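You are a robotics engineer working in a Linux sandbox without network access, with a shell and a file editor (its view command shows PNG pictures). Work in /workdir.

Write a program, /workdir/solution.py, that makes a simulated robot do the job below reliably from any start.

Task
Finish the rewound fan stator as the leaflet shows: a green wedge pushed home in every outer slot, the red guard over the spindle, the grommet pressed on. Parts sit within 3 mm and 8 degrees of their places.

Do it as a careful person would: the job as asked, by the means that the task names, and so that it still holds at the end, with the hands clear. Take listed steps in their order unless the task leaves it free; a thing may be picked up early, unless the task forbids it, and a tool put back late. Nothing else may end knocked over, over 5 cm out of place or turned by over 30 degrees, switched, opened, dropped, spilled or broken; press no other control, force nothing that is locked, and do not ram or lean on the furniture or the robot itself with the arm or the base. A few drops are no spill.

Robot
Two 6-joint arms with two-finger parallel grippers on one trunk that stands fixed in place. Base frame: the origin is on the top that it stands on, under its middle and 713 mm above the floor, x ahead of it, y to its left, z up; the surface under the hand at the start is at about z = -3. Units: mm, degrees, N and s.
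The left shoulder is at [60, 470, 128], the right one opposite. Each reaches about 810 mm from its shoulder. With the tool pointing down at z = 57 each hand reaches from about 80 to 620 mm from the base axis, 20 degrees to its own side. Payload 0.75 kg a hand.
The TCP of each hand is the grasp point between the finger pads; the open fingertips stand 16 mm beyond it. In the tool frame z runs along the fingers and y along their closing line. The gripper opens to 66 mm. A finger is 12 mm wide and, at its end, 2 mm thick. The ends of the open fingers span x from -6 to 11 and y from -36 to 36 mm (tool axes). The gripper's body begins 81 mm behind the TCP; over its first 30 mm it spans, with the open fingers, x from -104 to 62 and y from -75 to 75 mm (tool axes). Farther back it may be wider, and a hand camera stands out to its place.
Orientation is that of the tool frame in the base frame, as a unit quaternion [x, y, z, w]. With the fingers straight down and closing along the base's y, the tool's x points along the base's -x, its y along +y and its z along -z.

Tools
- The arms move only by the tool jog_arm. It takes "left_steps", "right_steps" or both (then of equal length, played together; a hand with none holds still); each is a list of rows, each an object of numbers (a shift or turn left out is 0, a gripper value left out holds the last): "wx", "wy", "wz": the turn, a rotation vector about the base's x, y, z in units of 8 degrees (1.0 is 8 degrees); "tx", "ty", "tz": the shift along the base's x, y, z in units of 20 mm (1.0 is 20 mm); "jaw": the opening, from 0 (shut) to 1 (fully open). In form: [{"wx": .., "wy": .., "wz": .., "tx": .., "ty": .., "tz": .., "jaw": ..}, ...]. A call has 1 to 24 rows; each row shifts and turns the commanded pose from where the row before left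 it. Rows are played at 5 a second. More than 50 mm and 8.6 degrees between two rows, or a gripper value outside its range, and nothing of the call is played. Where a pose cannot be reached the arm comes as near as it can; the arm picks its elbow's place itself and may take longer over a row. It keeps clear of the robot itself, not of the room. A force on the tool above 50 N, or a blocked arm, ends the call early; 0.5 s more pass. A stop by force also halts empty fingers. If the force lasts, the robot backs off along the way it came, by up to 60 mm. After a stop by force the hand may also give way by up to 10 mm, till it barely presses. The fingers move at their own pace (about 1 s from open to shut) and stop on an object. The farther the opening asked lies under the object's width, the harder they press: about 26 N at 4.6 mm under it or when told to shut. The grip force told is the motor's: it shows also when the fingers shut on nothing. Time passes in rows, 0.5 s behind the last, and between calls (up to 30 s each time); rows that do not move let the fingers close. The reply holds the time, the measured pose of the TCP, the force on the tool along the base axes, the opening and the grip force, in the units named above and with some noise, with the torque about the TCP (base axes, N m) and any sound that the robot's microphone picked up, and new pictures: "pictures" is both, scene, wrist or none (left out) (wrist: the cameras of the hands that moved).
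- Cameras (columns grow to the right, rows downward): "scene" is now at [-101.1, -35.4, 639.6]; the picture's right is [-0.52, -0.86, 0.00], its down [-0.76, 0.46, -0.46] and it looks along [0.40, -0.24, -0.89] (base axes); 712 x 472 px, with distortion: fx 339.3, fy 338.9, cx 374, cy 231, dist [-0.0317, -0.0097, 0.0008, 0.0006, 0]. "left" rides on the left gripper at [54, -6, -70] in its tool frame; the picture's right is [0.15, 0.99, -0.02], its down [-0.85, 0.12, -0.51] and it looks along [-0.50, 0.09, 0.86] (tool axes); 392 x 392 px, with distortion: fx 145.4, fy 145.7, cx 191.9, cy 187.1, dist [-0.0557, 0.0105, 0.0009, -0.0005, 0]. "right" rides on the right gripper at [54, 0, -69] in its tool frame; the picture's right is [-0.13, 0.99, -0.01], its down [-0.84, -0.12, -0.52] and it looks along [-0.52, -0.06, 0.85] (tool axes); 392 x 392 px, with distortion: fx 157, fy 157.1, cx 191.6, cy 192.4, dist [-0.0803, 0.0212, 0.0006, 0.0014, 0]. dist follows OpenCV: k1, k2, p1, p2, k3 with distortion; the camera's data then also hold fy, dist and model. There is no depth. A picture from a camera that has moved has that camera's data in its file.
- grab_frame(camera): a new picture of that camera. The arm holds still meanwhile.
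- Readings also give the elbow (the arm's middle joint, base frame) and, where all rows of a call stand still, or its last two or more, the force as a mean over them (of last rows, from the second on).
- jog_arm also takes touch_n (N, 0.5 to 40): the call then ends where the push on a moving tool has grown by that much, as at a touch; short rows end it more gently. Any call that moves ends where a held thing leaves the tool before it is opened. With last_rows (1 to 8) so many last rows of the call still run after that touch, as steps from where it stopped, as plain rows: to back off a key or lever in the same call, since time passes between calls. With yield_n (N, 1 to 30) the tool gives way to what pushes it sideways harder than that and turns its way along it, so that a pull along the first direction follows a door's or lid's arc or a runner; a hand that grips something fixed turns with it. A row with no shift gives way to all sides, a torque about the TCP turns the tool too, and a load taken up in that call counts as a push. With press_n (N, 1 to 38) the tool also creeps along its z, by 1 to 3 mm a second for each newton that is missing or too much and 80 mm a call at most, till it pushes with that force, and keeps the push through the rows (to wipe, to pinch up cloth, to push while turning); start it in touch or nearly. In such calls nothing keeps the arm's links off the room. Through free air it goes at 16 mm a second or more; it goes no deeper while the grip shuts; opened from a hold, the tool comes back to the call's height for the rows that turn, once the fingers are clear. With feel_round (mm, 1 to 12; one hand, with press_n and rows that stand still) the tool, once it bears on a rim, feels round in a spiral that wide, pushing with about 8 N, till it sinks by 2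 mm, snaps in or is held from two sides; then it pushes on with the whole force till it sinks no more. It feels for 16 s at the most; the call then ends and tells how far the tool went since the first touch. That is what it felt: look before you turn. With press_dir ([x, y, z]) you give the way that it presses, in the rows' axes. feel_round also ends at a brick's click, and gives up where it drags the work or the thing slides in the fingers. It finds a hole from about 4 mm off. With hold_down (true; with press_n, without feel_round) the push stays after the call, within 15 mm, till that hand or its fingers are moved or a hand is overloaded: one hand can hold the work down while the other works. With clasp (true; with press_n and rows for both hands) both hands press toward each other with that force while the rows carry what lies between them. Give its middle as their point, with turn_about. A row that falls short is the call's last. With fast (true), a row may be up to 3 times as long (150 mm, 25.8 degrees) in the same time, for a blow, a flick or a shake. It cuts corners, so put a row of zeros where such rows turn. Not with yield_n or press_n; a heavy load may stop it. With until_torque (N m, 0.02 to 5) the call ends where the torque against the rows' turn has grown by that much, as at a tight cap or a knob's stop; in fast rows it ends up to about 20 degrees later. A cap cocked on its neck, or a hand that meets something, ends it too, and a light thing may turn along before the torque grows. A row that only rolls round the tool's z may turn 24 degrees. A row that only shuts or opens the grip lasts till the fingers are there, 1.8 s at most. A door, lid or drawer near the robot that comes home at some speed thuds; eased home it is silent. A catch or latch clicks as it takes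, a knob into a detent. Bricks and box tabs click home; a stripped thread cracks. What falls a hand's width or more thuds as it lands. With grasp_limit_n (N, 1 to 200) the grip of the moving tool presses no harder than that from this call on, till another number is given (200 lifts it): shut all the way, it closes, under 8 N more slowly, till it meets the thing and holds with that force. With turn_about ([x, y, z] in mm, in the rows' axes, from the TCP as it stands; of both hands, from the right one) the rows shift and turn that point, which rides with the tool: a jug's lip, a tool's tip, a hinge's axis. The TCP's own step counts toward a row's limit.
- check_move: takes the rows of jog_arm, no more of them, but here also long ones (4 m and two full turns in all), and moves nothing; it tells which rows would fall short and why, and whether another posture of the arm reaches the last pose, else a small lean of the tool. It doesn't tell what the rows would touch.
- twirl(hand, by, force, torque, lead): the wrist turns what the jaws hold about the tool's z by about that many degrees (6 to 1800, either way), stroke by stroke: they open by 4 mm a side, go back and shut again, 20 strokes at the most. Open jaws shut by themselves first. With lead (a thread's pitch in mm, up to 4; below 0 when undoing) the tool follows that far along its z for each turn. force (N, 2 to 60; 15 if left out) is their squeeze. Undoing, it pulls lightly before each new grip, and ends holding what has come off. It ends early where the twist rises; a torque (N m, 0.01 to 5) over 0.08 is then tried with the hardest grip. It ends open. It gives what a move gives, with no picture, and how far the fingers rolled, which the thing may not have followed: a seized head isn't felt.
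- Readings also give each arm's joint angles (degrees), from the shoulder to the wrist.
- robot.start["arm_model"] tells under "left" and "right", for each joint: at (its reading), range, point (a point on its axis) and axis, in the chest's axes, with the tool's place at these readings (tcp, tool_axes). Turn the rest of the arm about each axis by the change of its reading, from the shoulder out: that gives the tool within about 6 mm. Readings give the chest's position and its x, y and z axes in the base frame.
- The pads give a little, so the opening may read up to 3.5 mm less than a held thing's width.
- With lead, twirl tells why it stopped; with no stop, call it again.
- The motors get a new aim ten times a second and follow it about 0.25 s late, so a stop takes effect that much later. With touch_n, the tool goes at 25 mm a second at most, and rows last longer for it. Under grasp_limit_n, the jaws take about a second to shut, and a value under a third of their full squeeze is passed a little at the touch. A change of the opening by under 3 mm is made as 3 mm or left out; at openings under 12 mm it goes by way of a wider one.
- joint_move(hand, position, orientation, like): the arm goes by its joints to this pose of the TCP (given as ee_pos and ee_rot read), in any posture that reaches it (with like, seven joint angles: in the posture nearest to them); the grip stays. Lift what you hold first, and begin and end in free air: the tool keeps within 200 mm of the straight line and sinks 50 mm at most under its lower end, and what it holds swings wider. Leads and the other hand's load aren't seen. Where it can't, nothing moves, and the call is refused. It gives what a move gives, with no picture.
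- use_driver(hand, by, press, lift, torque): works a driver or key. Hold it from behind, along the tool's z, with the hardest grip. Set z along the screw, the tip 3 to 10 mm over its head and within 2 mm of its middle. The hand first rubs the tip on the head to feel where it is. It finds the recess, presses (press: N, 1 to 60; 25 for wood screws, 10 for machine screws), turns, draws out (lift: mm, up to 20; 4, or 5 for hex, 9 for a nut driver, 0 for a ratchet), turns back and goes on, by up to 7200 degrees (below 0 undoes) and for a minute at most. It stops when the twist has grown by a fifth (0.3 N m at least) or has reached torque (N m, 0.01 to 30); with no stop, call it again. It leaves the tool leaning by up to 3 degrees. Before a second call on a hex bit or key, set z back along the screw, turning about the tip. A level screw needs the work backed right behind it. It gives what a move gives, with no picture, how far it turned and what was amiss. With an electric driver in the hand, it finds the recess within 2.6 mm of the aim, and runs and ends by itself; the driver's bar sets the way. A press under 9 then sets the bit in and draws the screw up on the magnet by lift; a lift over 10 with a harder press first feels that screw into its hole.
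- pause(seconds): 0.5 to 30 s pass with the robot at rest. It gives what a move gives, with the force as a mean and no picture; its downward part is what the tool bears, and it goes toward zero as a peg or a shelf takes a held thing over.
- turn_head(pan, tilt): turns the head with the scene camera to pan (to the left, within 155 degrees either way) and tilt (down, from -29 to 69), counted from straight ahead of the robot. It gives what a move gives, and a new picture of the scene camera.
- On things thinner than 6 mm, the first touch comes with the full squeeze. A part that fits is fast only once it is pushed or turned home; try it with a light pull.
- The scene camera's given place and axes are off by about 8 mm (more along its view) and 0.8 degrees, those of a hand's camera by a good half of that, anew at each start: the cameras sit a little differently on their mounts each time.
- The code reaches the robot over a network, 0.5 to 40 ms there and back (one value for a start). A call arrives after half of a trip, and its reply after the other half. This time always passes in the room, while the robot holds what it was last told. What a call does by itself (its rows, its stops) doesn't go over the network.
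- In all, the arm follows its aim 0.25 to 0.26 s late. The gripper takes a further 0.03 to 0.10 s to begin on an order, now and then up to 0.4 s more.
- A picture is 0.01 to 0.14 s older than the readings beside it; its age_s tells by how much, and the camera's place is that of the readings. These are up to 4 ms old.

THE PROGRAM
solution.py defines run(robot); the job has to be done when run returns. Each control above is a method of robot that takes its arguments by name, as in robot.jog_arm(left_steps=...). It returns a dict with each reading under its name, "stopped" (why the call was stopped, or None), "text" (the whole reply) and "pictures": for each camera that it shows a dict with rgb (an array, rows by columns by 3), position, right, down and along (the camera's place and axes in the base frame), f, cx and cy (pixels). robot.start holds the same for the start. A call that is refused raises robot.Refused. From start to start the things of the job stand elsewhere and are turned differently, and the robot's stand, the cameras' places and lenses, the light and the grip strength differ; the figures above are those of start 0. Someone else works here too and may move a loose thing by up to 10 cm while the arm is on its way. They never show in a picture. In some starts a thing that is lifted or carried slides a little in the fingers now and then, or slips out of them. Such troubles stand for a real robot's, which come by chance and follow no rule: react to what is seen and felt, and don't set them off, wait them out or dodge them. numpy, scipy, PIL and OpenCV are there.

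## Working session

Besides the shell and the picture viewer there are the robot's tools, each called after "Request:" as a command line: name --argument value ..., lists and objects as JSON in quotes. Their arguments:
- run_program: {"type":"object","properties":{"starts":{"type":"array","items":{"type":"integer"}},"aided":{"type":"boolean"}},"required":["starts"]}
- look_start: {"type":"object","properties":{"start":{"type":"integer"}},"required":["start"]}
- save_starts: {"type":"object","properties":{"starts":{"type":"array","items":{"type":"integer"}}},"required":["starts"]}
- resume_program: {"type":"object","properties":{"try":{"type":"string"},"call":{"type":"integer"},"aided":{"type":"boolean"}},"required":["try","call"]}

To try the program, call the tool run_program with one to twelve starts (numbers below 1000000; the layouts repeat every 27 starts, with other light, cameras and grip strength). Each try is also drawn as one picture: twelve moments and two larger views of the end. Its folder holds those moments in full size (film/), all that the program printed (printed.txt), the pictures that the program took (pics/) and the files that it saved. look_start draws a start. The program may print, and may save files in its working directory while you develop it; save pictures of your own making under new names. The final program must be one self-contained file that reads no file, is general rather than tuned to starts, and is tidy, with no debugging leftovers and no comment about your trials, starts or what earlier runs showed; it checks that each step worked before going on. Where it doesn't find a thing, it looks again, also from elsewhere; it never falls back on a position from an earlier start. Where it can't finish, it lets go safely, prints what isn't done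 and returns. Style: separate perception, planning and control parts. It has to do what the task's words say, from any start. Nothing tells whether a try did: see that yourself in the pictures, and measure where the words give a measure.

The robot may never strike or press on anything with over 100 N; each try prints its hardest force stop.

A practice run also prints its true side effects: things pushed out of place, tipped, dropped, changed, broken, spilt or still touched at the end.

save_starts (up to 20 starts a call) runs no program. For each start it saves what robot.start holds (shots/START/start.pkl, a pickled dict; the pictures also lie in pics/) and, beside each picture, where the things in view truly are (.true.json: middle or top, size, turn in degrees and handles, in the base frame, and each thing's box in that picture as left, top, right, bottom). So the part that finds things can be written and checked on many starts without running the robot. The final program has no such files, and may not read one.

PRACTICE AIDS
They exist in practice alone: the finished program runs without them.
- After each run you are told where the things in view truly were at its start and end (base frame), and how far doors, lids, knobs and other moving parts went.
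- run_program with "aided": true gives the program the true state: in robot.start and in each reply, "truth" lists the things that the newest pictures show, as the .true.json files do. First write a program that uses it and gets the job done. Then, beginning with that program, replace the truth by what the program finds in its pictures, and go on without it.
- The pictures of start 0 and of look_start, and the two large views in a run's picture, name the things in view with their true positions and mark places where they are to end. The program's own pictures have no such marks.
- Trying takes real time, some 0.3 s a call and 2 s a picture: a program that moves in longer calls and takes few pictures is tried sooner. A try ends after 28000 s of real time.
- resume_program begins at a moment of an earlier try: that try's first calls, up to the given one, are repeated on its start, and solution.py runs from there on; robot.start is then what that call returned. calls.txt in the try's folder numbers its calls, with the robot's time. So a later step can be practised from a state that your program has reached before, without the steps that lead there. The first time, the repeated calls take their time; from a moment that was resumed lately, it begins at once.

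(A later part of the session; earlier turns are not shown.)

```bash
cd /workdir && wc -l src/*.py dev/*.py && cat dev/build.py && cat dev/logtail.py && cat src/a_head.py
```

```text
   212 src/a_head.py
   388 src/b_track.py
   299 src/c_parts.py
   176 src/d_plan.py
   179 src/e_control.py
   205 src/f_job.py
    10 dev/a1.py
     8 dev/a10.py
    12 dev/a2.py
    37 dev/a3.py
    23 dev/a4.py
    21 dev/a5.py
    23 dev/a6.py
    13 dev/a7.py
    47 dev/a8.py
    13 dev/a9.py
     6 dev/build.py
    29 dev/cam.py
    14 dev/cmds.py
     6 dev/ed.py
    87 dev/exp1.py
    27 dev/exp2.py
    41 dev/explore_base.py
    44 dev/kin.py
    37 dev/logtail.py
   104 dev/model.py
    14 dev/mont.py
    19 dev/off.py
    17 dev/t1.py
     9 dev/t2.py
    26 dev/t3.py
     7 dev/t4.py
    36 dev/t5.py
    11 dev/t6.py
    16 dev/t7.py
    11 dev/tab.py
    14 dev/tab2.py
  2241 total
import sys
parts=[open(f'/workdir/src/{f}.py').read().strip('\n') for f in ['a_head','b_track','c_parts','d_plan','e_control','f_job']]
s='\n\n\n'.join(parts)+'\n'
if 'final' in sys.argv: s=''.join(l for l in s.splitlines(True) if not l.rstrip().endswith('#D'))
else: s+=''.join(open(f).read() for f in sys.argv[1:])+open('/workdir/dev/logtail.py').read()
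compile(s,'solution.py','exec'); open('/workdir/solution.py','w').write(s); print(len(s.splitlines()),'lines')


import pickle as _pickle
_OUT = open('out.txt', 'w')
def say(*a): print(len(_LOG[0].items) - 1, *a, file=_OUT, flush=True)
class _Log:
    def __init__(s, robot):
        s.r = robot; s.items = [('start', {}, robot.start)]; s.tag = ''
        s.Refused = robot.Refused; s.start = robot.start; s.notes = []
    def __getattr__(s, n):
        f = getattr(s.r, n)
        def g(**k):
            import sys
            out = f(**k); fr = sys._getframe(1); names = []
            while fr is not None and fr.f_code.co_name != 'run':
                names.append(fr.f_code.co_name); fr = fr.f_back
            out['tag'] = s.tag; out['stack'] = names[::-1]
            out['state'] = _TR[0].state.copy() if _TR else None
            if _TR and out.get('pictures'): out['cov'] = _TR[0].covariance.copy()
            s.items.append((n, k, out))
            if out.get('stopped'): say('STOPPED', out['stopped'])
            if 'heard' in out['text'] and 'snap' not in out['text']: say('HEARD', out['text'].partition('heard')[2])
            return out
        return g
_TR = []; _LOG = []
_init = Tracker.__init__
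def _tinit(self, *a, **k):
    _init(self, *a, **k); _TR[:] = [self]
Tracker.__init__ = _tinit
_run = run
def run(robot):
    np.set_printoptions(precision=2, suppress=True, linewidth=200, legacy='1.25')
    r = _Log(robot); _LOG[:] = [r]
    try:
        _run(r)
    finally:
        _pickle.dump(r.items, open('log.pkl', 'wb'))
"""Finish a rewound fan stator: twelve slot wedges, then the red guard, then the grommet.

Lengths are in mm, angles in radians unless they pass through DEG, poses are 4 x 4 matrices.
The parts of this file: geometry, perception, planning, control, and the job itself.
"""
import collections
import itertools

import cv2
import numpy as np
from scipy import ndimage
from scipy.spatial.transform import Rotation

DEG = np.pi / 180
X_AXIS, Y_AXIS, Z_AXIS = np.eye(3)


class Trouble(Exception):
    """A step did not work out; the job decides whether to try it again."""


# ======================================================================================
# Geometry
# ======================================================================================

def turn(vector):
    """Rotation matrix of a rotation vector."""
    return cv2.Rodrigues(np.asarray(vector, float))[0]


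def turn_vector(matrix):
    return Rotation.from_matrix(matrix[:3, :3]).as_rotvec()


def pose(place=(0, 0, 0), axes=np.eye(3)):
    matrix = np.eye(4)
    matrix[:3, :3], matrix[:3, 3] = axes, place
    return matrix


def nudge(twist):
    """The pose for a shift (first three numbers) and a turn (last three)."""
    return pose(twist[:3], turn(twist[3:]))


def flat_pose(x, y, z, yaw):
    return pose((x, y, z), turn(Z_AXIS * yaw))


def inverse(matrix):
    return pose(-matrix[:3, 3] @ matrix[:3, :3], matrix[:3, :3].T)


def apply(matrix, points):
    return np.asarray(points, float) @ matrix[:3, :3].T + matrix[:3, 3]


def nudged(matrix, twist, pivot):
    """A pose shifted along its own axes and turned about one of its own points."""
    return matrix @ pose(pivot) @ nudge(twist) @ pose(-np.asarray(pivot))


def raised(matrix, height):
    return pose(Z_AXIS * height) @ matrix


def difference(goal, now):
    """Shift and turn, along the outer axes, that lead from one pose to another."""
    return np.r_[goal[:3, 3] - now[:3, 3], turn_vector(goal[:3, :3] @ now[:3, :3].T)]


def unit(vectors):
    return vectors / (np.linalg.norm(vectors, axis=-1, keepdims=True) + 1e-12)


def wrap(angle, period=2 * np.pi):
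    return (angle + period / 2) % period - period / 2


def tilt_of(matrix):
    """Angle between a pose's own z axis and the vertical."""
    return np.arccos(np.clip(matrix[2, 2], -1, 1))


def gap_to_rod(points, frame, length):
    """Distance of points from the first stretch of a frame's z axis."""
    local = apply(inverse(frame), points)
    local[..., 2] -= np.clip(local[..., 2], 0, length)
    return np.linalg.norm(local, axis=-1)


def ring(count, phase=0.0):
    angles = phase + np.arange(count) * 2 * np.pi / count
    return np.c_[np.cos(angles), np.sin(angles), np.zeros(count)]


RoundShape = collections.namedtuple("RoundShape", "name radius rim height waist bore tint")


class Kit:
    """Shapes of the work at scale 1; the scale at hand is measured from the pictures.

    The board's frame has its origin on the board's top under the spindle, x along the
    board towards the robot's right and y away from the robot.
    """
    BOARD_HALF, BOARD_THICK, BOARD_EDGE = (254.8, 68.05), 8.25, -0.65
    RACKS = [(x, y) for x in (-130.0, 130.0) for y in (-20.0, 20.0)]
    RACK_HALF, RACK_TOP, RACK_PITCH = (42.8, 10.0), 11.1, 32.0
    CORE_RADIUS, CORE_FOOT, CORE_TOP, COIL_TOP = 60.0, 28.7, 45.9, 51.2
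    BOSS_RADIUS = 28.0
    HOLES, HOLE_RADIUS = 18.65 * ring(6, 12 * DEG), 4.0
    HUB_RADIUS, SPINDLE_RADIUS, BORE_RADIUS, SPINDLE_TOP = 9.0, 7.2, 4.3, 95.8
    SLOT_ANGLES, SLOT_RADIUS = (15 + 30 * np.arange(12)) * DEG, 55.6
    WEDGE_LENGTH, WEDGE_WIDTH, WEDGE_THICK = 31.0, 5.6, 2.3
    TAPER_LENGTH, NOSE_WIDTH, NOSE_THICK = 2.5, 3.2, 1.0
    WEDGE_HOME = 26.0
    GUARD = RoundShape("guard", radius=25.4, rim=(1.25, 2.8), height=15.7, waist=12.2, bore=9.55,
                       tint=(1, -1.3, 0))
    GROMMET = RoundShape("grommet", radius=10.93, rim=(0.75, 12.1), height=13.55, waist=10.9, bore=2.87,
                         tint=(-1, 0, 0))


class Fingers:
    """Outline of one finger in the tool's frame; y counts outward from half the opening."""
    FRONT = np.array([8.4, 0.0, 16.0])
    BACK = np.array([-1.2, 0.0, 16.0])
    OUTER = np.array([8.4, 1.5, 16.0])
    OUTER_RISE = np.array([0.19, 0.45, -1.0])
    BACK_RISE = np.array([-0.37, 0.11, -1.0])
    KNUCKLE = np.array([27.0, 10.0, -44.0])
    TIP = np.array([3.6, 0.0, 16.0])
    FULL_OPENING = 66.0

    @staticmethod
    def placed(points, side, opening):
        return (np.asarray(points) + Y_AXIS * opening / 2) * (1, side, 1)


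class Chain:
    """Kinematics of one arm as its motors read it."""
    MOVING, STRAIGHTEST_ELBOW = [0, 1, 3, 4, 5, 6], 22 * DEG

    def __init__(self, start, side):
        model, chest = start["arm_model"][side], np.array(start["chest position"])
        self.side = side
        self.rest = np.array(model["at"])[self.MOVING] * DEG
        self.limits = (np.array(model["range"])[self.MOVING] + (3, -3)) * DEG
        self.limits[2, 0] = self.STRAIGHTEST_ELBOW
        self.points = np.array(model["point"])[self.MOVING] + chest
        self.axes = unit(np.array(model["axis"])[self.MOVING])
        tool_axes = Rotation.from_matrix(np.array(model["tool_axes"]).T).as_matrix()
        self.tool = pose(model["tcp"] + chest, tool_axes)

    def _links(self, joints):
        moved, axes, points = np.eye(4), [], []
        for axis, point, angle in zip(self.axes, self.points, joints - self.rest):
            axes.append(moved[:3, :3] @ axis)
            points.append(apply(moved, point))
            spin = turn(axis * angle)
            moved = moved @ pose(point - spin @ point, spin)
        return moved @ self.tool, np.array(axes), np.array(points)

    def forward(self, joints):
        return self._links(joints)[0]

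    def jacobian(self, joints, point=(0, 0, 0)):
        tool, axes, points = self._links(joints)
        return np.vstack([np.cross(axes, apply(tool, point) - points).T, axes.T])

    def gravity(self, joints):
        """Torque (N m) of the arm's own weight on each joint."""
        tool, axes, points = self._links(joints)
        masses = [(0.8, (points[1] + points[2]) / 2, 2), (0.75, (points[2] + points[4]) / 2, 3),
                  (1.0, points[4] + 90 * tool[:3, 2], 6)]
        torque = np.zeros(6)
        for mass, centre, carried in masses:
            lever = (centre - points[:carried]) * mass * 9.81e-3
            torque[:carried] += lever[:, 0] * axes[:carried, 1] - lever[:, 1] * axes[:carried, 0]
        return torque

    def _first_guess(self, goal):
        way = apply(goal, -200 * Z_AXIS) - self.points[0]
        joints = np.r_[np.arctan2(way[1], way[0]), np.array([20, 85, 0, 75, 0]) * DEG]
        across = goal[:3, 1] @ self.forward(joints)[:3, :3]
        joints[5] = np.arctan2(-across[0], across[1])
        return joints

    def solve(self, goal, joints=None):
        """Joints, near the given ones if any, that put the tool at the goal, or None."""
        joints = self._first_guess(goal) if joints is None else joints
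        for _ in range(30):
            error = difference(goal, self.forward(joints))
            if np.abs(error).max() < 1e-5:
                return joints
            step = np.linalg.lstsq(self.jacobian(joints), error, rcond=None)[0]
            joints = joints + step * min(1.0, 0.4 / np.abs(step).max())
            joints = np.clip(joints, self.limits[:, 0], self.limits[:, 1])
        return None

    def joints_of(self, reading):
        """The joint readings, sharpened by the finer reading of the tool's pose."""
        joints = np.array(reading[self.side + "_joint angles"])[self.MOVING] * DEG
        weights = np.repeat([1 / 0.08, 1 / 0.0007], 3)
        error = difference(self.pose_of(reading), self.forward(joints)) * weights
        system = np.vstack([self.jacobian(joints) * weights[:, None], np.eye(6) / 0.001])
        return joints + np.linalg.lstsq(system, np.r_[error, np.zeros(6)], rcond=None)[0]

    def pose_of(self, reading):
        axes = Rotation.from_quat(reading[self.side + "_ee_rot"]).as_matrix()
        return pose(reading[self.side + "_ee_pos"], axes)
```

```bash
cd /workdir && cat src/b_track.py
```

```text
# ======================================================================================
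# Perception: pictures, and where the hand truly is against the board
# ======================================================================================

def sample(image, pixels):
    return ndimage.map_coordinates(image, [pixels[..., 1], pixels[..., 0]], order=1,
                                   mode="nearest")


class Picture:
    """One picture with its lens. The tracker moves its poses to the board's frame."""

    def __init__(self, data, chain=None, reading=None):
        self.rgb = cv2.GaussianBlur(np.asarray(data["rgb"], np.float32), (0, 0), 0.6)
        self.size = np.array(self.rgb.shape[1::-1])
        self.focal = np.array([data["f"], data.get("fy", data["f"])], float)
        self.centre = np.array([data["cx"], data["cy"]], float)
        self.distortion = np.array(data.get("dist", np.zeros(5)), float)
        self.lens = np.zeros(3)
        axes = Rotation.from_matrix(np.array([data["right"], data["down"], data["along"]]).T)
        self.camera = pose(data["position"], axes.as_matrix())
        self.tool = self.joints = self.opening = None
        self.green = None
        if chain is not None:
            self.tool, self.joints = chain.pose_of(reading), chain.joints_of(reading)
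            self.opening = reading[chain.side + "_opening"]

    @property
    def eye(self):
        return self.camera[:3, 3]

    def project(self, points):
        local = (points - self.eye) @ self.camera[:3, :3]
        depth = np.maximum(local[..., 2], 1e-3)
        x, y = local[..., 0] / depth, local[..., 1] / depth
        k1, k2, p1, p2, k3 = self.distortion
        r2 = np.minimum(x * x + y * y, 4.0)
        radial = 1 + r2 * (k1 + r2 * (k2 + r2 * k3))
        skew = 2 * np.clip(p1 * y + p2 * x, -0.02, 0.02)
        bent = np.stack([x * (radial + skew) + p2 * r2, y * (radial + skew) + p1 * r2], -1)
        return bent * self.focal * (1 + self.lens[0]) + self.centre + self.lens[1:]

    def rays(self, pixels):
        """Directions of the lines of sight through pixels."""
        local = np.c_[(pixels - self.centre) / self.focal, np.ones(len(pixels))]
        for _ in range(6):
            local[:, :2] += (pixels - self.project(apply(self.camera, local))) / self.focal
        return unit(local @ self.camera[:3, :3].T)

    def normals(self, points, outward, axis):
        """Directions in the picture across edges that run round an axis, towards their outside."""
        pixels = self.project(points)
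        along = unit(self.project(points + 0.1 * np.cross(axis, outward)) - pixels)
        across = np.c_[along[:, 1], -along[:, 0]]
        return across * np.sign(((self.project(points + 0.1 * outward) - pixels) * across).sum(1))[:, None]

    def frames(self, pixels, border=2):
        return ((pixels >= border) & (pixels <= self.size - 1 - border)).all(-1)

    def finger_gap(self, points):
        """How far (mm, at the fingertips) the lines of sight pass clear of the fingers."""
        if self.tool is None:
            return np.full(len(points), np.inf)
        to_tool = inverse(self.tool)
        eye = apply(to_tool, self.eye)

        def shadow(local):
            reach = (Fingers.TIP[2] - eye[2]) / np.maximum(local[..., 2:] - eye[2], 1e-3)
            return (eye + (local - eye) * reach)[..., :2]

        seen, gap = shadow(apply(to_tool, points)), np.inf
        outline = [Fingers.BACK + 45 * Fingers.BACK_RISE, Fingers.BACK, Fingers.FRONT,
                   Fingers.OUTER, Fingers.OUTER + 45 * Fingers.OUTER_RISE, Fingers.KNUCKLE]
        for side in (1, -1):
            corners = shadow(Fingers.placed(outline, side, self.opening))
            along = unit(np.diff(corners[:5], axis=0))
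            outward = side * np.c_[along[:, 1], -along[:, 0]]
            past = seen @ outward.T - (corners[:4] * outward).sum(1)
            past[:, 3] = np.minimum(past[:, 3], seen[:, 0] - corners[5, 0])
            gap = np.minimum(gap, past.max(1))
        return gap


def behind_cylinder(eye, points, radius, foot, top):
    """Which points an upright cylinder about the origin hides from the eye."""
    sight = eye - points
    enter, leave = (np.clip((z - points[:, 2]) / sight[:, 2], 0, 1) for z in (foot, top))
    nearest = -(points[:, :2] * sight[:, :2]).sum(1) / ((sight[:, :2] ** 2).sum(1) + 1e-9)
    passing = points[:, :2] + np.clip(nearest, enter, leave)[:, None] * sight[:, :2]
    return (leave > enter) & (np.hypot(*passing.T) < radius)


def behind_box(eye, points, low, high):
    sight = eye - points + 1e-9
    first, second = (low - points) / sight, (high - points) / sight
    enter, leave = np.minimum(first, second).max(1), np.maximum(first, second).min(1)
    return leave > np.maximum(enter, 0)


def behind_work(eye, points):
    """Which points the stator or a rack hides (all in the board's frame, at scale 1)."""
    hidden = behind_cylinder(eye, points, Kit.CORE_RADIUS, Kit.CORE_FOOT, Kit.CORE_TOP)
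    hidden |= behind_cylinder(eye, points, Kit.SPINDLE_RADIUS, Kit.CORE_TOP, Kit.SPINDLE_TOP)
    for centre in np.array(Kit.RACKS):
        hidden |= behind_box(eye, points, np.r_[centre - Kit.RACK_HALF, -1],
                             np.r_[centre + Kit.RACK_HALF, Kit.RACK_TOP])
    return hidden


def ground_height(x, y):
    """Height of the bench, board, rack or stator at places in the board's frame (scale 1)."""
    on_board = (np.abs(x) < Kit.BOARD_HALF[0]) & (np.abs(y) < Kit.BOARD_HALF[1])
    rack_x, rack_y = Kit.RACKS[-1]
    on_rack = ((np.abs(np.abs(x) - rack_x) < Kit.RACK_HALF[0])
               & (np.abs(np.abs(y) - rack_y) < Kit.RACK_HALF[1]))
    return np.select([np.hypot(x, y) < Kit.CORE_RADIUS, on_rack, on_board],
                     [Kit.CORE_TOP, Kit.RACK_TOP, 0.0], -Kit.BOARD_THICK)


def search_board(picture, around, reach, yaws, scale):
    """Best match of the board's pattern of warm and neutral colours: (score, x, y, yaw)."""
    cell = 4.0
    rgb = cv2.GaussianBlur(picture.rgb, (0, 0), 1.0)
    warmth = (rgb[..., 0] - rgb[..., 2]) / (rgb.sum(2) + 60)
    x, y = np.meshgrid(np.arange(-70, 71) * cell, np.arange(-23, 24) * cell)
    height = ground_height(x / scale, y / scale)
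    pattern = ((height == 0) | (height == Kit.CORE_TOP)).astype(np.float32)
    margin = int(reach / cell)
    wide = np.meshgrid(np.arange(-70 - margin, 71 + margin), np.arange(-23 - margin, 24 + margin))
    grid = np.stack([*wide, 0 * wide[0]], -1).reshape(-1, 3) * cell
    best = (-1.0,)
    for yaw in yaws:
        frame = flat_pose(*around, yaw)
        points = apply(frame, grid)
        pixels = picture.project(points)
        seen = picture.frames(pixels) & (picture.finger_gap(points) > 0)
        if seen.sum() < 100:
            continue
        plan = sample(warmth, pixels)
        plan[~seen] = np.percentile(plan[seen], [20, 90]).mean()
        eye = apply(inverse(frame), picture.eye)
        face = -eye[:2] * Kit.CORE_TOP / (eye[2] / scale - Kit.CORE_TOP)
        steel = np.hypot(x - face[0], y - face[1]) < 34 * eye[2] / (eye[2] / scale - Kit.CORE_TOP)
        scores = cv2.matchTemplate(plan.reshape(wide[0].shape), pattern * ~steel,
                                   cv2.TM_CCOEFF_NORMED)
        _, score, _, (column, row) = cv2.minMaxLoc(scores)
        place = apply(frame, [(column - margin) * cell, (row - margin) * cell, 0])
        best = max(best, (score, place[0], place[1], yaw))
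    return best


def find_steps(image, pixels, normals, reach):
    """Strongest fall of the image along each normal: its pixel, and whether it is clear."""
    offsets = np.arange(-reach - 1, reach + 1.01, 0.5)
    profiles = sample(image, pixels[:, None] + offsets[None, :, None] * normals[:, None])
    falls = profiles[:, :-4] - profiles[:, 4:]
    peak, rows = falls.argmax(1), np.arange(len(pixels))
    clear = (peak > 0) & (peak < falls.shape[1] - 1) & (falls[rows, peak] > 8)
    peak = np.clip(peak, 1, falls.shape[1] - 2)
    before, at, after = (falls[rows, peak + k] for k in (-1, 0, 1))
    shift = offsets[peak + 2] + 0.25 * (before - after) / np.minimum(before - 2 * at + after, -1e-6)
    return pixels + shift[:, None] * normals, clear


def robust_step(misfit, state, mean, covariance, tolerance):
    """One Gauss-Newton update from a prior that discounts outliers: new state and covariance."""
    sizes = np.sqrt(np.diag(covariance))
    base = misfit(state)
    slopes = np.array([base - misfit(state + step) for step in np.diag(sizes) * 1e-3]).T * 1e3
    prior = np.linalg.inv(covariance / np.outer(sizes, sizes))
    pull, step = prior @ ((mean - state) / sizes), np.zeros(len(state))
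    noise = max(0.45, tolerance)
    for widen in (3, 2, 1.5, 1, 1, 1):
        weights = (1 + ((base - slopes @ step) / (tolerance * widen)) ** 2) ** -2 / noise ** 2
        information = prior + slopes.T @ (slopes * weights[:, None])
        step = np.linalg.solve(information, pull + slopes.T @ (weights * base))
    spread = np.linalg.inv(information) * np.outer(sizes, sizes)
    return state + step * sizes, (spread + spread.T) / 2


class Outline:
    """Points on the edges of board, racks and stator, with the way to their darker side."""
    BOARD, RACK, HOLE, RIM, BORE = range(5)

    def __init__(self):
        pieces = self._rectangle((0, 0), Kit.BOARD_HALF, Kit.BOARD_EDGE, (50, 14), self.BOARD)
        for centre in Kit.RACKS:
            pieces += self._rectangle(centre, Kit.RACK_HALF, Kit.RACK_TOP, (16, 6), self.RACK)
        face, top = Z_AXIS * Kit.CORE_TOP, Z_AXIS * Kit.SPINDLE_TOP
        for centre in Kit.HOLES:
            pieces.append((face + centre + Kit.HOLE_RADIUS * ring(12), -ring(12), self.HOLE))
        rim = ring(72, 2.5 * DEG)
        pieces.append((face + Kit.CORE_RADIUS * rim, rim, self.RIM))
        pieces.append((top + Kit.BORE_RADIUS * ring(8), -ring(8), self.BORE))
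        self.points = np.vstack([piece[0] for piece in pieces])
        self.outward = np.vstack([piece[1] for piece in pieces])
        self.kinds = np.concatenate([np.full(len(piece[0]), piece[2]) for piece in pieces])

    @staticmethod
    def _rectangle(centre, half, height, counts, kind):
        pieces = []
        for along, side in itertools.product((0, 1), (1, -1)):
            outward = side * np.eye(3)[1 - along]
            span = np.linspace(3 - half[along], half[along] - 3, counts[along])
            points = (*centre, height) + outward * half[1 - along] + np.outer(span, np.eye(3)[along])
            pieces.append((points, np.tile(outward, (len(span), 1)), kind))
        return pieces

    def plain_from(self, eye):
        """Which points show as clean outlines from this place in the board's frame."""
        sight = eye - self.points
        facing = (sight * self.outward).sum(1) / sight[:, 2]
        low = self.kinds <= self.RACK
        spoilt = low & (facing > 0) | (self.kinds == self.RIM) & (facing < -0.15)
        spoilt |= low & behind_cylinder(eye, self.points, Kit.CORE_RADIUS + 3, Kit.CORE_FOOT - 5,
                                        Kit.COIL_TOP)
        spoilt |= (self.kinds != self.BORE) & behind_cylinder(
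            eye, self.points, Kit.HUB_RADIUS + 2, Kit.CORE_TOP, Kit.SPINDLE_TOP + 2)
        return ~spoilt


class Tracker:
    """A Kalman filter on the arm's errors, the hand camera's mount and the work's pose.

    Every picture of the hand camera is matched to the work's outline, which tells where
    the tool truly is; between pictures the corrected joint readings carry that on.
    All poses that it gives and takes are in the board's frame.
    """
    JOINTS, FLEX, MOUNT, LENS = slice(0, 6), slice(6, 9), slice(9, 15), slice(15, 18)
    BLOOM, BOARD, SCALE, STATOR, PLAY = slice(18, 20), slice(20, 24), 24, slice(25, 28), slice(28, 34)
    SPREAD = np.r_[np.array([1.2, 1, 1.2, 3, 3, 3]) * DEG, [0.15 * DEG] * 3, [6] * 3, [0.6 * DEG] * 3,
                   0.004, 0.5, 0.5, 0.2, 0.2, 20, 20, 8, 4 * DEG, 0.05, 0.2, 0.2, 2 * DEG,
                   [0.3] * 3, [0.12 * DEG] * 3]

    def __init__(self, chain, picture, board):
        self.chain, self.outline = chain, Outline()
        self.mount = inverse(picture.tool) @ picture.camera
        self.state = np.zeros(len(self.SPREAD))
        self.state[self.BOARD], self.state[self.SCALE], self.state[self.BLOOM] = board, 1.06, 0.2
        self.first_guess = self.state.copy()
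        self.covariance = np.diag(self.SPREAD ** 2)
        self.last_joints = picture.joints
        self.covered = set()

    @property
    def scale(self):
        return self.state[self.SCALE]

    @property
    def board(self):
        return flat_pose(*self.state[self.BOARD])

    @property
    def stator(self):
        x, y, yaw = self.state[self.STATOR]
        return flat_pose(x, y, 0, yaw)

    def _joint_errors(self, joints, state):
        errors = state[self.JOINTS].copy()
        errors[2:5] += state[self.FLEX] * (self.chain.gravity(joints)[2:5] - (3.9, 0, 0))
        return errors

    def tool(self, joints, state=None):
        """Where the tool truly is at these joint readings."""
        state = self.state if state is None else state
        true_joints = joints + self._joint_errors(joints, state)
        return (inverse(flat_pose(*state[self.BOARD])) @ self.chain.forward(true_joints)
                @ nudge(state[self.PLAY]))

    def joints_for(self, goal, near=None):
        """The joint readings at which the tool truly is at the goal, or None."""
        true_joints = self.chain.solve(self.board @ goal @ inverse(nudge(self.state[self.PLAY])), near)
        if true_joints is None:
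            return None
        return true_joints - self._joint_errors(true_joints - self.state[self.JOINTS], self.state)

    def place(self, picture, state=None):
        """Give a picture of the hand camera its corrected poses."""
        state = self.state if state is None else state
        picture.tool = self.tool(picture.joints, state)
        picture.camera = picture.tool @ self.mount @ nudge(state[self.MOUNT])
        picture.lens = state[self.LENS].copy()

    def loosen(self, shift, yaw, stator_yaw):
        """Allow for the work having moved by about this much."""
        index = np.r_[self.BOARD, self.STATOR]
        self.covariance[index, index] += np.square([shift, shift, 0, yaw, 0.05, 0.05, stator_yaw])

    def _outline_points(self, state, index, outward=0.0):
        points = (self.outline.points[index] + outward * self.outline.outward[index])
        points = points * state[self.SCALE]
        x, y, yaw = state[self.STATOR]
        turning = self.outline.kinds[index] >= Outline.HOLE
        points[turning] = apply(flat_pose(x, y, 0, yaw), points[turning])
        return points

    def _match_outline(self, picture, state, reach):
        """Edges near the expected outline: their misfit by state, and how many were due."""
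        self.place(picture, state)
        index = np.flatnonzero(self.outline.plain_from(picture.eye / state[self.SCALE])
                               & ~np.isin(self.outline.kinds, list(self.covered)))
        points = self._outline_points(state, index)
        pixels = picture.project(points)
        due = picture.frames(pixels, 5) & (picture.finger_gap(points) > 1.5 + 0.7 * reach)
        index, points, pixels = index[due], points[due], pixels[due]
        normals = picture.normals(points, self._outline_points(state, index, 1.0) - points, Z_AXIS)
        wooden = self.outline.kinds[index] == Outline.BOARD
        found, clear = find_steps(picture.rgb[..., 2], pixels, normals, reach)
        found[wooden], clear[wooden] = find_steps(picture.rgb[..., 0] - picture.rgb[..., 2],
                                                  pixels[wooden], normals[wooden], reach)

        def misfit(trial):
            self.place(picture, trial)
            expected = picture.project(self._outline_points(trial, index[clear]))
            bloom = np.where(wooden[clear], *trial[self.BLOOM])
            return ((found[clear] - expected) * normals[clear]).sum(1) - bloom
        return misfit, len(index)

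    def absorb(self, picture, reaches=(5, 3, 2), guess=None):
        """Learn from a picture of the hand camera. False if the work isn't where expected."""
        moved = np.abs(picture.joints - self.last_joints).max()
        fading = np.ones(len(self.state))
        fading[self.PLAY] = 0.9 * np.exp(-moved / (25 * DEG))
        mean = self.state * fading
        prior = self.covariance * np.outer(fading, fading) + np.diag((1 - fading ** 2) * self.SPREAD ** 2)
        state = mean if guess is None else guess
        for reach in reaches:
            misfit, due = self._match_outline(picture, state, reach)
            state, covariance = robust_step(misfit, state, mean, prior, 0.25 * reach)
        fitting = (np.abs(misfit(state)) < 0.7).sum()
        picture.quality = (int(fitting), due)  #D
        accepted = fitting >= max(30, 0.55 * due)
        if accepted:
            self.state, self.covariance, self.last_joints = state, covariance, picture.joints
        self.place(picture)
        return accepted

    def catch(self, picture):
        """As absorb, for when the work may be some centimetres from where it is expected."""
        if self.absorb(picture, (10, 7, 5, 3, 2)):
            return True
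        score, x, y, yaw = search_board(picture, (0, 0, 0), 120, np.arange(-30, 31, 2) * DEG, self.scale)
        if score < 0.3:
            return False
        guess = self.state.copy()
        guess[self.BOARD] = *apply(self.board, (x, y, 0)), guess[self.BOARD][3] + yaw
        return self.absorb(picture, (14, 10, 7, 5, 5, 3, 2), guess)

    def revise(self, pictures):
        """Go through the first pictures again, now that it is known how to read them."""
        guess, self.state = self.state, self.first_guess.copy()
        self.covariance = np.diag(self.SPREAD ** 2)
        taken = [picture for picture in pictures if self.absorb(picture, (4, 2), guess)]
        for picture in taken:
            self.place(picture)
        return taken

    def absorb_fingers(self, pictures):
        """Find the fingers' outline in the mean of pictures taken at one opening."""
        picture, strokes = pictures[-1], []
        darkness = -np.mean([each.rgb.mean(2) for each in pictures], 0)
        opening = np.mean([each.opening for each in pictures])
        for side, (start, end, count) in itertools.product((1, -1), [
                (Fingers.OUTER + 35 * Fingers.OUTER_RISE, Fingers.OUTER, 14),
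                (Fingers.FRONT, Fingers.BACK, 5),
                (Fingers.BACK, Fingers.BACK + 45 * Fingers.BACK_RISE, 14)]):
            points = Fingers.placed(np.linspace(start, end, count + 2)[1:-1], side, opening)
            strokes.append((points, points + 0.1 * side * unit(points[-1] - points[0])))
        points, ahead = (np.vstack(part) for part in zip(*strokes))
        state = self.state
        for reach in (7, 4, 2):
            self.place(picture, state)
            pixels = picture.project(apply(picture.tool, points))
            along = unit(picture.project(apply(picture.tool, ahead)) - pixels)
            normals = np.c_[-along[:, 1], along[:, 0]]
            found, clear = find_steps(darkness, pixels, normals, reach)

            def misfit(trial):
                self.place(picture, trial)
                return ((found - picture.project(apply(picture.tool, points))) * normals).sum(1)[clear]
            state, covariance = robust_step(misfit, state, self.state, self.covariance, 0.25 * reach)
        accepted = (np.abs(misfit(state)) < 0.8).sum() > 0.6 * len(points)
        say('fingers', (np.abs(misfit(state)) < 0.8).sum(), np.median(np.abs(misfit(state))))  #D
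        if accepted:
            self.state, self.covariance = state, covariance
        return accepted
```

```bash
cd /workdir && cat src/c_parts.py
```

```text
# ======================================================================================
# Perception: the loose parts
# ======================================================================================

def in_sight(picture, points, scale, margin=0.0):
    """Which points neither the work nor a finger hides."""
    clear = picture.finger_gap(points) > margin
    clear |= apply(inverse(picture.tool), points)[:, 2] < Fingers.TIP[2]
    return clear & ~behind_work(picture.eye / scale, points / scale)


def usual_colour(pictures, points, scale):
    colours = []
    for picture in pictures:
        pixels = picture.project(points)
        column, row = pixels[picture.frames(pixels) & in_sight(picture, points, scale, 3)].astype(int).T
        colours.append(picture.rgb[row, column])
    return np.median(unit(np.vstack(colours)), 0)


class WedgeSkin:
    """Small patches that cover a wedge.

    A wedge's frame has its origin at the nose, x along the width and z towards the head.
    """

    def __init__(self, scale, spacing=0.7):
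        corners = np.array([(1, 1, 2), (-1, 1, 2), (-1, -1, 2), (1, -1, 2)]) / 2 * scale
        nose = corners * (Kit.NOSE_WIDTH, Kit.NOSE_THICK, 0)
        neck = corners * (Kit.WEDGE_WIDTH, Kit.WEDGE_THICK, Kit.TAPER_LENGTH)
        head = corners * (Kit.WEDGE_WIDTH, Kit.WEDGE_THICK, Kit.WEDGE_LENGTH)
        faces = [(4, *head), (5, *nose[::-1])]
        faces += [(k, low[k - 1], low[k], high[k], high[k - 1])
                  for k in range(4) for low, high in ((nose, neck), (neck, head))]
        patches, numbers = [], []
        for number, a, b, c, d in faces:
            across, up = (2 + int(np.linalg.norm(edge) / spacing) for edge in (c - d, d - a))
            grid = np.linspace(np.linspace(a, b, across), np.linspace(d, c, across), up)
            quads = np.stack([grid[:-1, :-1], grid[:-1, 1:], grid[1:, 1:], grid[1:, :-1]])
            patches.append(quads.reshape(4, -1, 3))
            numbers += [number] * patches[-1].shape[1]
        self.length = Kit.WEDGE_LENGTH * scale
        self.patches = np.hstack(patches)
        self.centres = self.patches.mean(0)
        height = self.centres[:, 2] / self.length - 0.5
        self.shadings = np.c_[np.ones(len(numbers)), 2 * height, 4 * height ** 2, np.eye(6)[numbers]]


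class WedgeSketch:
    """A wedge drawn into a window of one picture, with free shading, for comparing."""

    def __init__(self, skin, picture, wedge, others, scale, blur, haze):
        self.skin, self.picture, self.blur = skin, picture, np.hypot(blur, haze)
        corners = picture.project(apply(wedge, skin.patches))
        first, second = corners[2] - corners[0], corners[3] - corners[1]
        areas = (first[:, 1] * second[:, 0] - first[:, 0] * second[:, 1]) / 2
        self.shown = ((areas > 0) & picture.frames(corners[0], 4)
                      & in_sight(picture, apply(wedge, skin.centres), scale))
        self.areas = areas[self.shown]
        self.usable = self.areas.sum() > 6
        if not self.usable:
            return
        pixels, margin = corners[0][self.shown], 2 + 2.5 * self.blur
        self.corner = np.maximum(pixels.min(0) - margin, 0).astype(int)
        self.size = np.minimum(pixels.max(0) + margin + 2, picture.size).astype(int) - self.corner
        grid = np.stack(np.meshgrid(*map(np.arange, self.size)), -1).reshape(-1, 2) + self.corner
        green = cv2.GaussianBlur(picture.green, (0, 0), haze) if haze else picture.green
        self.free = np.ones(len(grid), bool)
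        for other in others:
            points = apply(other, skin.centres[::3])
            spots = picture.project(points)
            near = ((spots > self.corner - 3) & (spots < self.corner + self.size + 3)).all(1)
            if near.any():
                spots = spots[near & in_sight(picture, points, scale)]
                self.free &= self._splat(spots, np.ones((len(spots), 1)))[:, 0] < 0.02
        self.seen = green[grid[self.free, 1], grid[self.free, 0]]
        self.layers = self.draw(wedge, skin.shadings)
        self.usable = self.layers[:, 0].sum() > 6

    def _splat(self, pixels, amounts):
        local = np.clip(pixels - self.corner, 0, self.size - 1.001)
        whole, count = local.astype(int), amounts.shape[1]
        image = np.zeros((*self.size[::-1], count))
        for step in itertools.product((0, 1), repeat=2):
            share = (1 - np.abs(local - whole - step)).prod(1)
            np.add.at(image, (whole[:, 1] + step[1], whole[:, 0] + step[0]), share[:, None] * amounts)
        return cv2.GaussianBlur(image, (0, 0), self.blur).reshape(-1, count)

    def draw(self, wedge, shadings):
        pixels = self.picture.project(apply(wedge, self.skin.centres[self.shown]))
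        return self._splat(pixels, shadings[self.shown] * self.areas[:, None])[self.free]

    def compare(self, trials):
        """The misfit, its change under each trial pose, and the share of the green explained."""
        layers, seen = self.layers, self.seen
        restraint = 0.15 * np.linalg.norm(layers[:, 0]) * np.eye(layers.shape[1])[1:]
        system, padding = np.vstack([layers, restraint]), np.zeros(len(restraint))
        solver = np.linalg.pinv(system)
        tones = solver @ np.r_[seen, padding]
        drawn = layers @ tones
        strength = drawn.sum() / layers[:, 0].sum()
        shading = (self.skin.shadings @ tones)[:, None]
        slopes = np.array([np.r_[self.draw(trial, shading)[:, 0] - drawn, padding] for trial in trials]).T
        slopes -= system @ (solver @ slopes)
        misfit = np.r_[seen, padding] - system @ tones
        floor = 2.0 ** 2 * len(seen)
        noise = 3 * np.sqrt((misfit @ misfit + floor) / len(seen))
        likeness = (seen @ seen - misfit @ misfit) / (seen @ seen + 0.25 * floor) * (strength > 6)
        return misfit / noise, slopes / noise, likeness


class WedgeFinder:
    """Finds wedges by their green, and measures them by drawing them into the pictures."""
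    STANDING = np.array([3, 3, 0.2, 0.3 * DEG, 0.3 * DEG, 40 * DEG])
    FALLEN = np.array([3, 3, 5, 15 * DEG, 15 * DEG, 20 * DEG])
    FAINT = 5.0

    def __init__(self, scale, pictures):
        self.scale, self.skin, self.blur = scale, WedgeSkin(scale), 1.1
        spots = np.array([(x + along, y, 0.5) for x, y in Kit.RACKS for along in (-16, 16)])
        white = usual_colour(pictures, (spots + Z_AXIS * Kit.RACK_TOP) * scale, scale)
        wood = usual_colour(pictures, spots * (1, 2.8, 1) * scale, scale)
        axis = np.cross(white, wood)
        self.green_axis = (axis / axis[1]).astype(np.float32)

    def _develop(self, pictures):
        for picture in pictures:
            if picture.green is None:
                unclipped = 2 * (248 - picture.rgb[..., 0])
                green = np.maximum(np.minimum(picture.rgb @ self.green_axis, unclipped), 0)
                picture.green = cv2.morphologyEx(green, cv2.MORPH_TOPHAT, np.ones((25, 25)))

    def measure(self, pictures, guess, spread, others=(), hazes=(2, 1, 0, 0, 0), pivot=None):
        """The pose near the guess that fits the pictures best, and how well (0 to 1)."""
        self._develop(pictures)
        pivot = Z_AXIS * self.skin.length / 2 if pivot is None else pivot
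        twist, likeness = np.zeros(6), 0.0
        for haze in hazes:
            wedge = nudged(guess, twist * spread, pivot)
            trials = [nudged(guess, (twist + step) * spread, pivot) for step in 0.01 * np.eye(6)]
            sketches = [WedgeSketch(self.skin, picture, wedge, others, self.scale, self.blur, haze)
                        for picture in pictures]
            results = [sketch.compare(trials) for sketch in sketches if sketch.usable]
            if not results:
                return wedge, 0.0
            misfits, slopes, likenesses = zip(*results)
            misfit, slopes = np.concatenate(misfits), np.vstack(slopes) / 0.01
            twist += np.linalg.solve(slopes.T @ slopes + np.eye(6), slopes.T @ misfit - twist)
            likeness = np.mean(likenesses)
        return nudged(guess, twist * spread, pivot), likeness

    def _green_space(self, pictures):
        """Points of a millimetre grid that look green from wherever they are seen."""
        points = []
        for picture in pictures:
            ridge = picture.green > np.maximum(2 * self.FAINT, 0.7 * ndimage.maximum_filter(picture.green, 5))
            rays = picture.rays(np.argwhere(ridge)[:, ::-1])
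            rays = rays[rays[:, 2] < -0.5]
            depths = (np.arange(-9.0, 76) - picture.eye[2]) / rays[:, 2:]
            points.append((picture.eye + depths[..., None] * rays[:, None]).reshape(-1, 3))
        points = np.unique(np.round(np.vstack(points)), axis=0)
        x, y, z = points.T / self.scale
        points = points[(z > ground_height(x, y)) & (y < 95) & (y > -220) & (np.abs(x) < 380)]
        hits, misses = np.zeros((2, len(points)))
        for picture in pictures:
            pixels = picture.project(points)
            framed = picture.frames(pixels)
            green = framed & (sample(picture.green, pixels) > self.FAINT)
            doubtful = np.flatnonzero(framed & ~green)
            hits += green
            misses[doubtful] += in_sight(picture, points[doubtful], self.scale, 2)
            keep = misses <= 2
            points, hits, misses = points[keep], hits[keep], misses[keep]
        return points[hits >= 3 + 3 * misses]

    def _guesses(self, cloud):
        """Likely poses, with their spread, of a wedge that fills a cloud of points."""
        middle = cloud.mean(0)
        along = np.linalg.svd(cloud - middle, full_matrices=False)[2][0]
        floor = min(0.0, ground_height(*middle[:2] / self.scale)) * self.scale
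        head = cloud[np.abs(cloud[:, 2] - floor - self.skin.length + 6) < 4]
        guesses = []
        if len(head) > 20:
            guesses += [(flat_pose(*head.mean(0)[:2], floor, yaw * DEG), self.STANDING)
                        for yaw in (90, 30, 150)]
        if abs(along[2]) < 0.96 or not guesses:
            level = unit(np.cross(Z_AXIS + 1e-3 * X_AXIS, along))
            lying = pose(middle, np.c_[level, np.cross(along, level), along])
            guesses += [(lying @ pose(axes=turn(X_AXIS * flip) @ turn(Z_AXIS * roll))
                         @ pose(-Z_AXIS * self.skin.length / 2), self.FALLEN)
                        for flip in (0, np.pi) for roll in (0, np.pi / 2)]
        return guesses

    def find_all(self, pictures, known=()):
        """Poses of all wedges that the pictures show, other than the known ones."""
        self._develop(pictures)
        points = self._green_space(pictures)
        for wedge in known:
            points = points[gap_to_rod(points, wedge, self.skin.length + 8) > 5]
        if not len(points):
            return []
        cells = tuple((points - points.min(0)).astype(int).T)
        filled = np.zeros(np.ptp(points, axis=0).astype(int) + 1, bool)
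        filled[cells] = True
        labels = ndimage.label(filled, np.ones((3, 3, 3)))[0][cells]
        sizes = np.bincount(labels)
        guesses = [self._guesses(points[labels == label]) for label in np.argsort(-sizes)[:20]
                   if sizes[label] > 60]
        rough, found = [options[0][0] for options in guesses], []
        for number, options in enumerate(guesses):
            others = [*known, *found, *rough[number + 1:]]
            results = [(*self.measure(pictures, guess, spread, others), spread is self.STANDING)
                       for guess, spread in options]
            wedge, likeness, _ = max(results, key=lambda result: result[1] + 0.05 * result[2])
            if likeness > 0.6:
                found.append(wedge)
            say('cloud', np.sort(sizes)[::-1][number], round(likeness, 2), wedge[:3, 3], wedge[:3, 2], wedge[:3, 1])  #D
        return found


class RoundFinder:
    """Finds the guard or the grommet by its round outline and the bore in its top.

    Such a part's frame has its origin in the middle of its underside.
    """
    RESTING = np.array([4, 4, 1.0, 2 * DEG, 2 * DEG, 0])

    def __init__(self, shape, scale):
        self.shape, self.scale = shape, scale
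        around = ring(36)
        self.points = scale * np.vstack([shape.radius * around + shape.rim[0] * Z_AXIS,
                                         shape.radius * around + shape.rim[1] * Z_AXIS,
                                         shape.bore * around[::2] + shape.height * Z_AXIS])
        self.outward = np.vstack([around, around, -around[::2]])
        self.sides = np.repeat([1, -1, 0], [36, 36, 18])

    def _edges(self, picture, part, reach):
        """For outline points in sight: their numbers, the edges found, normals, how many were due."""
        points, outward = apply(part, self.points), self.outward @ part[:3, :3].T
        pixels = picture.project(points)
        due = ((self.sides * ((picture.eye - points) * outward).sum(1) >= 0) & picture.frames(pixels, 5)
               & (picture.finger_gap(points) > 1 + 0.5 * reach))
        due &= (self.sides == 0) | in_sight(picture, points + Z_AXIS, self.scale)
        index = np.flatnonzero(due)
        normals = picture.normals(points[index], outward[index], part[:3, 2])
        found, clear = find_steps(picture.rgb @ self.shape.tint, pixels[index], normals, reach)
        bore = self.sides[index] == 0
        found[bore], clear[bore] = find_steps(picture.rgb[..., 0] * 2, pixels[index][bore], normals[bore], reach)
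        return index[clear], found[clear], normals[clear], len(index)

    def measure(self, pictures, guess, spread=RESTING, reaches=(8, 5, 3, 2, 2)):
        """The pose near the guess that fits the pictures best, and how well (0 to 1)."""
        pivot = Z_AXIS * self.scale * 0.7 * self.shape.height
        unknowns = np.zeros(8)

        def misfit(trial):
            points = apply(nudged(guess, trial[:6] * spread, pivot), self.points)
            bloom = 0.3 * np.where(self.sides == 0, *trial[6:])
            return np.concatenate([((found - picture.project(points[index])) * normals).sum(1) - bloom[index]
                                   for picture, (index, found, normals, _) in zip(pictures, edges)])

        for reach in reaches:
            part = nudged(guess, unknowns[:6] * spread, pivot)
            edges = [self._edges(picture, part, reach) for picture in pictures]
            unknowns, _ = robust_step(misfit, unknowns, np.zeros(8), np.eye(8), 0.3 * reach)
        fitting = (np.abs(misfit(unknowns)) < 1.0).sum()
        return nudged(guess, unknowns[:6] * spread, pivot), fitting / max(12, sum(edge[3] for edge in edges))

    def _likely_places(self, pictures, count):
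        """Places where the pictures agree on a patch of the part's tint and size."""
        cell, places = 2.0, []
        x, y = np.meshgrid(np.arange(-400, 400, cell), np.arange(-240, 130, cell))
        radius = self.shape.radius * self.scale / cell
        support = ndimage.maximum_filter(ground_height(x / self.scale, y / self.scale), int(radius))
        for level in np.unique(support):
            points = np.c_[x.ravel(), y.ravel(), np.full(x.size, (level + np.mean(self.shape.rim)) * self.scale)]
            votes, voters = np.zeros(x.shape), np.full(x.shape, 12.0)
            for picture in pictures:
                pixels = picture.project(points)
                seen = (picture.frames(pixels) & (picture.finger_gap(points) > 2)
                        & (unit(picture.eye - points)[:, 2] > 0.7)).reshape(x.shape)
                plan = sample(picture.rgb @ self.shape.tint, pixels).reshape(x.shape)
                for way in ring(12)[:, :2]:
                    inner, outer = (tuple(np.round(way * far).astype(int)) for far in (0.7 * radius, radius + 3))
                    both = np.roll(seen, inner, (0, 1)) & np.roll(seen, outer, (0, 1))
                    contrast = np.roll(plan, inner, (0, 1)) - np.roll(plan, outer, (0, 1))
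                    votes += both * np.clip(contrast / 25, -1, 1)
                    voters += both
            score = votes / voters * (support == level)
            peaks = (score == ndimage.maximum_filter(score, 9)) & (score > 0.25)
            places += zip(score[peaks], x[peaks], y[peaks], itertools.repeat(level * self.scale))
        return [place[1:] for place in sorted(places, reverse=True)[:count]]

    def find(self, pictures):
        """The part's pose, or None."""
        results = [self.measure(pictures, pose(place)) for place in self._likely_places(pictures, 4)]
        part, likeness = max(results, key=lambda result: result[1], default=(None, 0))
        say(self.shape.name, [(r[0][:3, 3], round(r[1], 2)) for r in results])  #D
        return part if likeness > 0.55 else None
```

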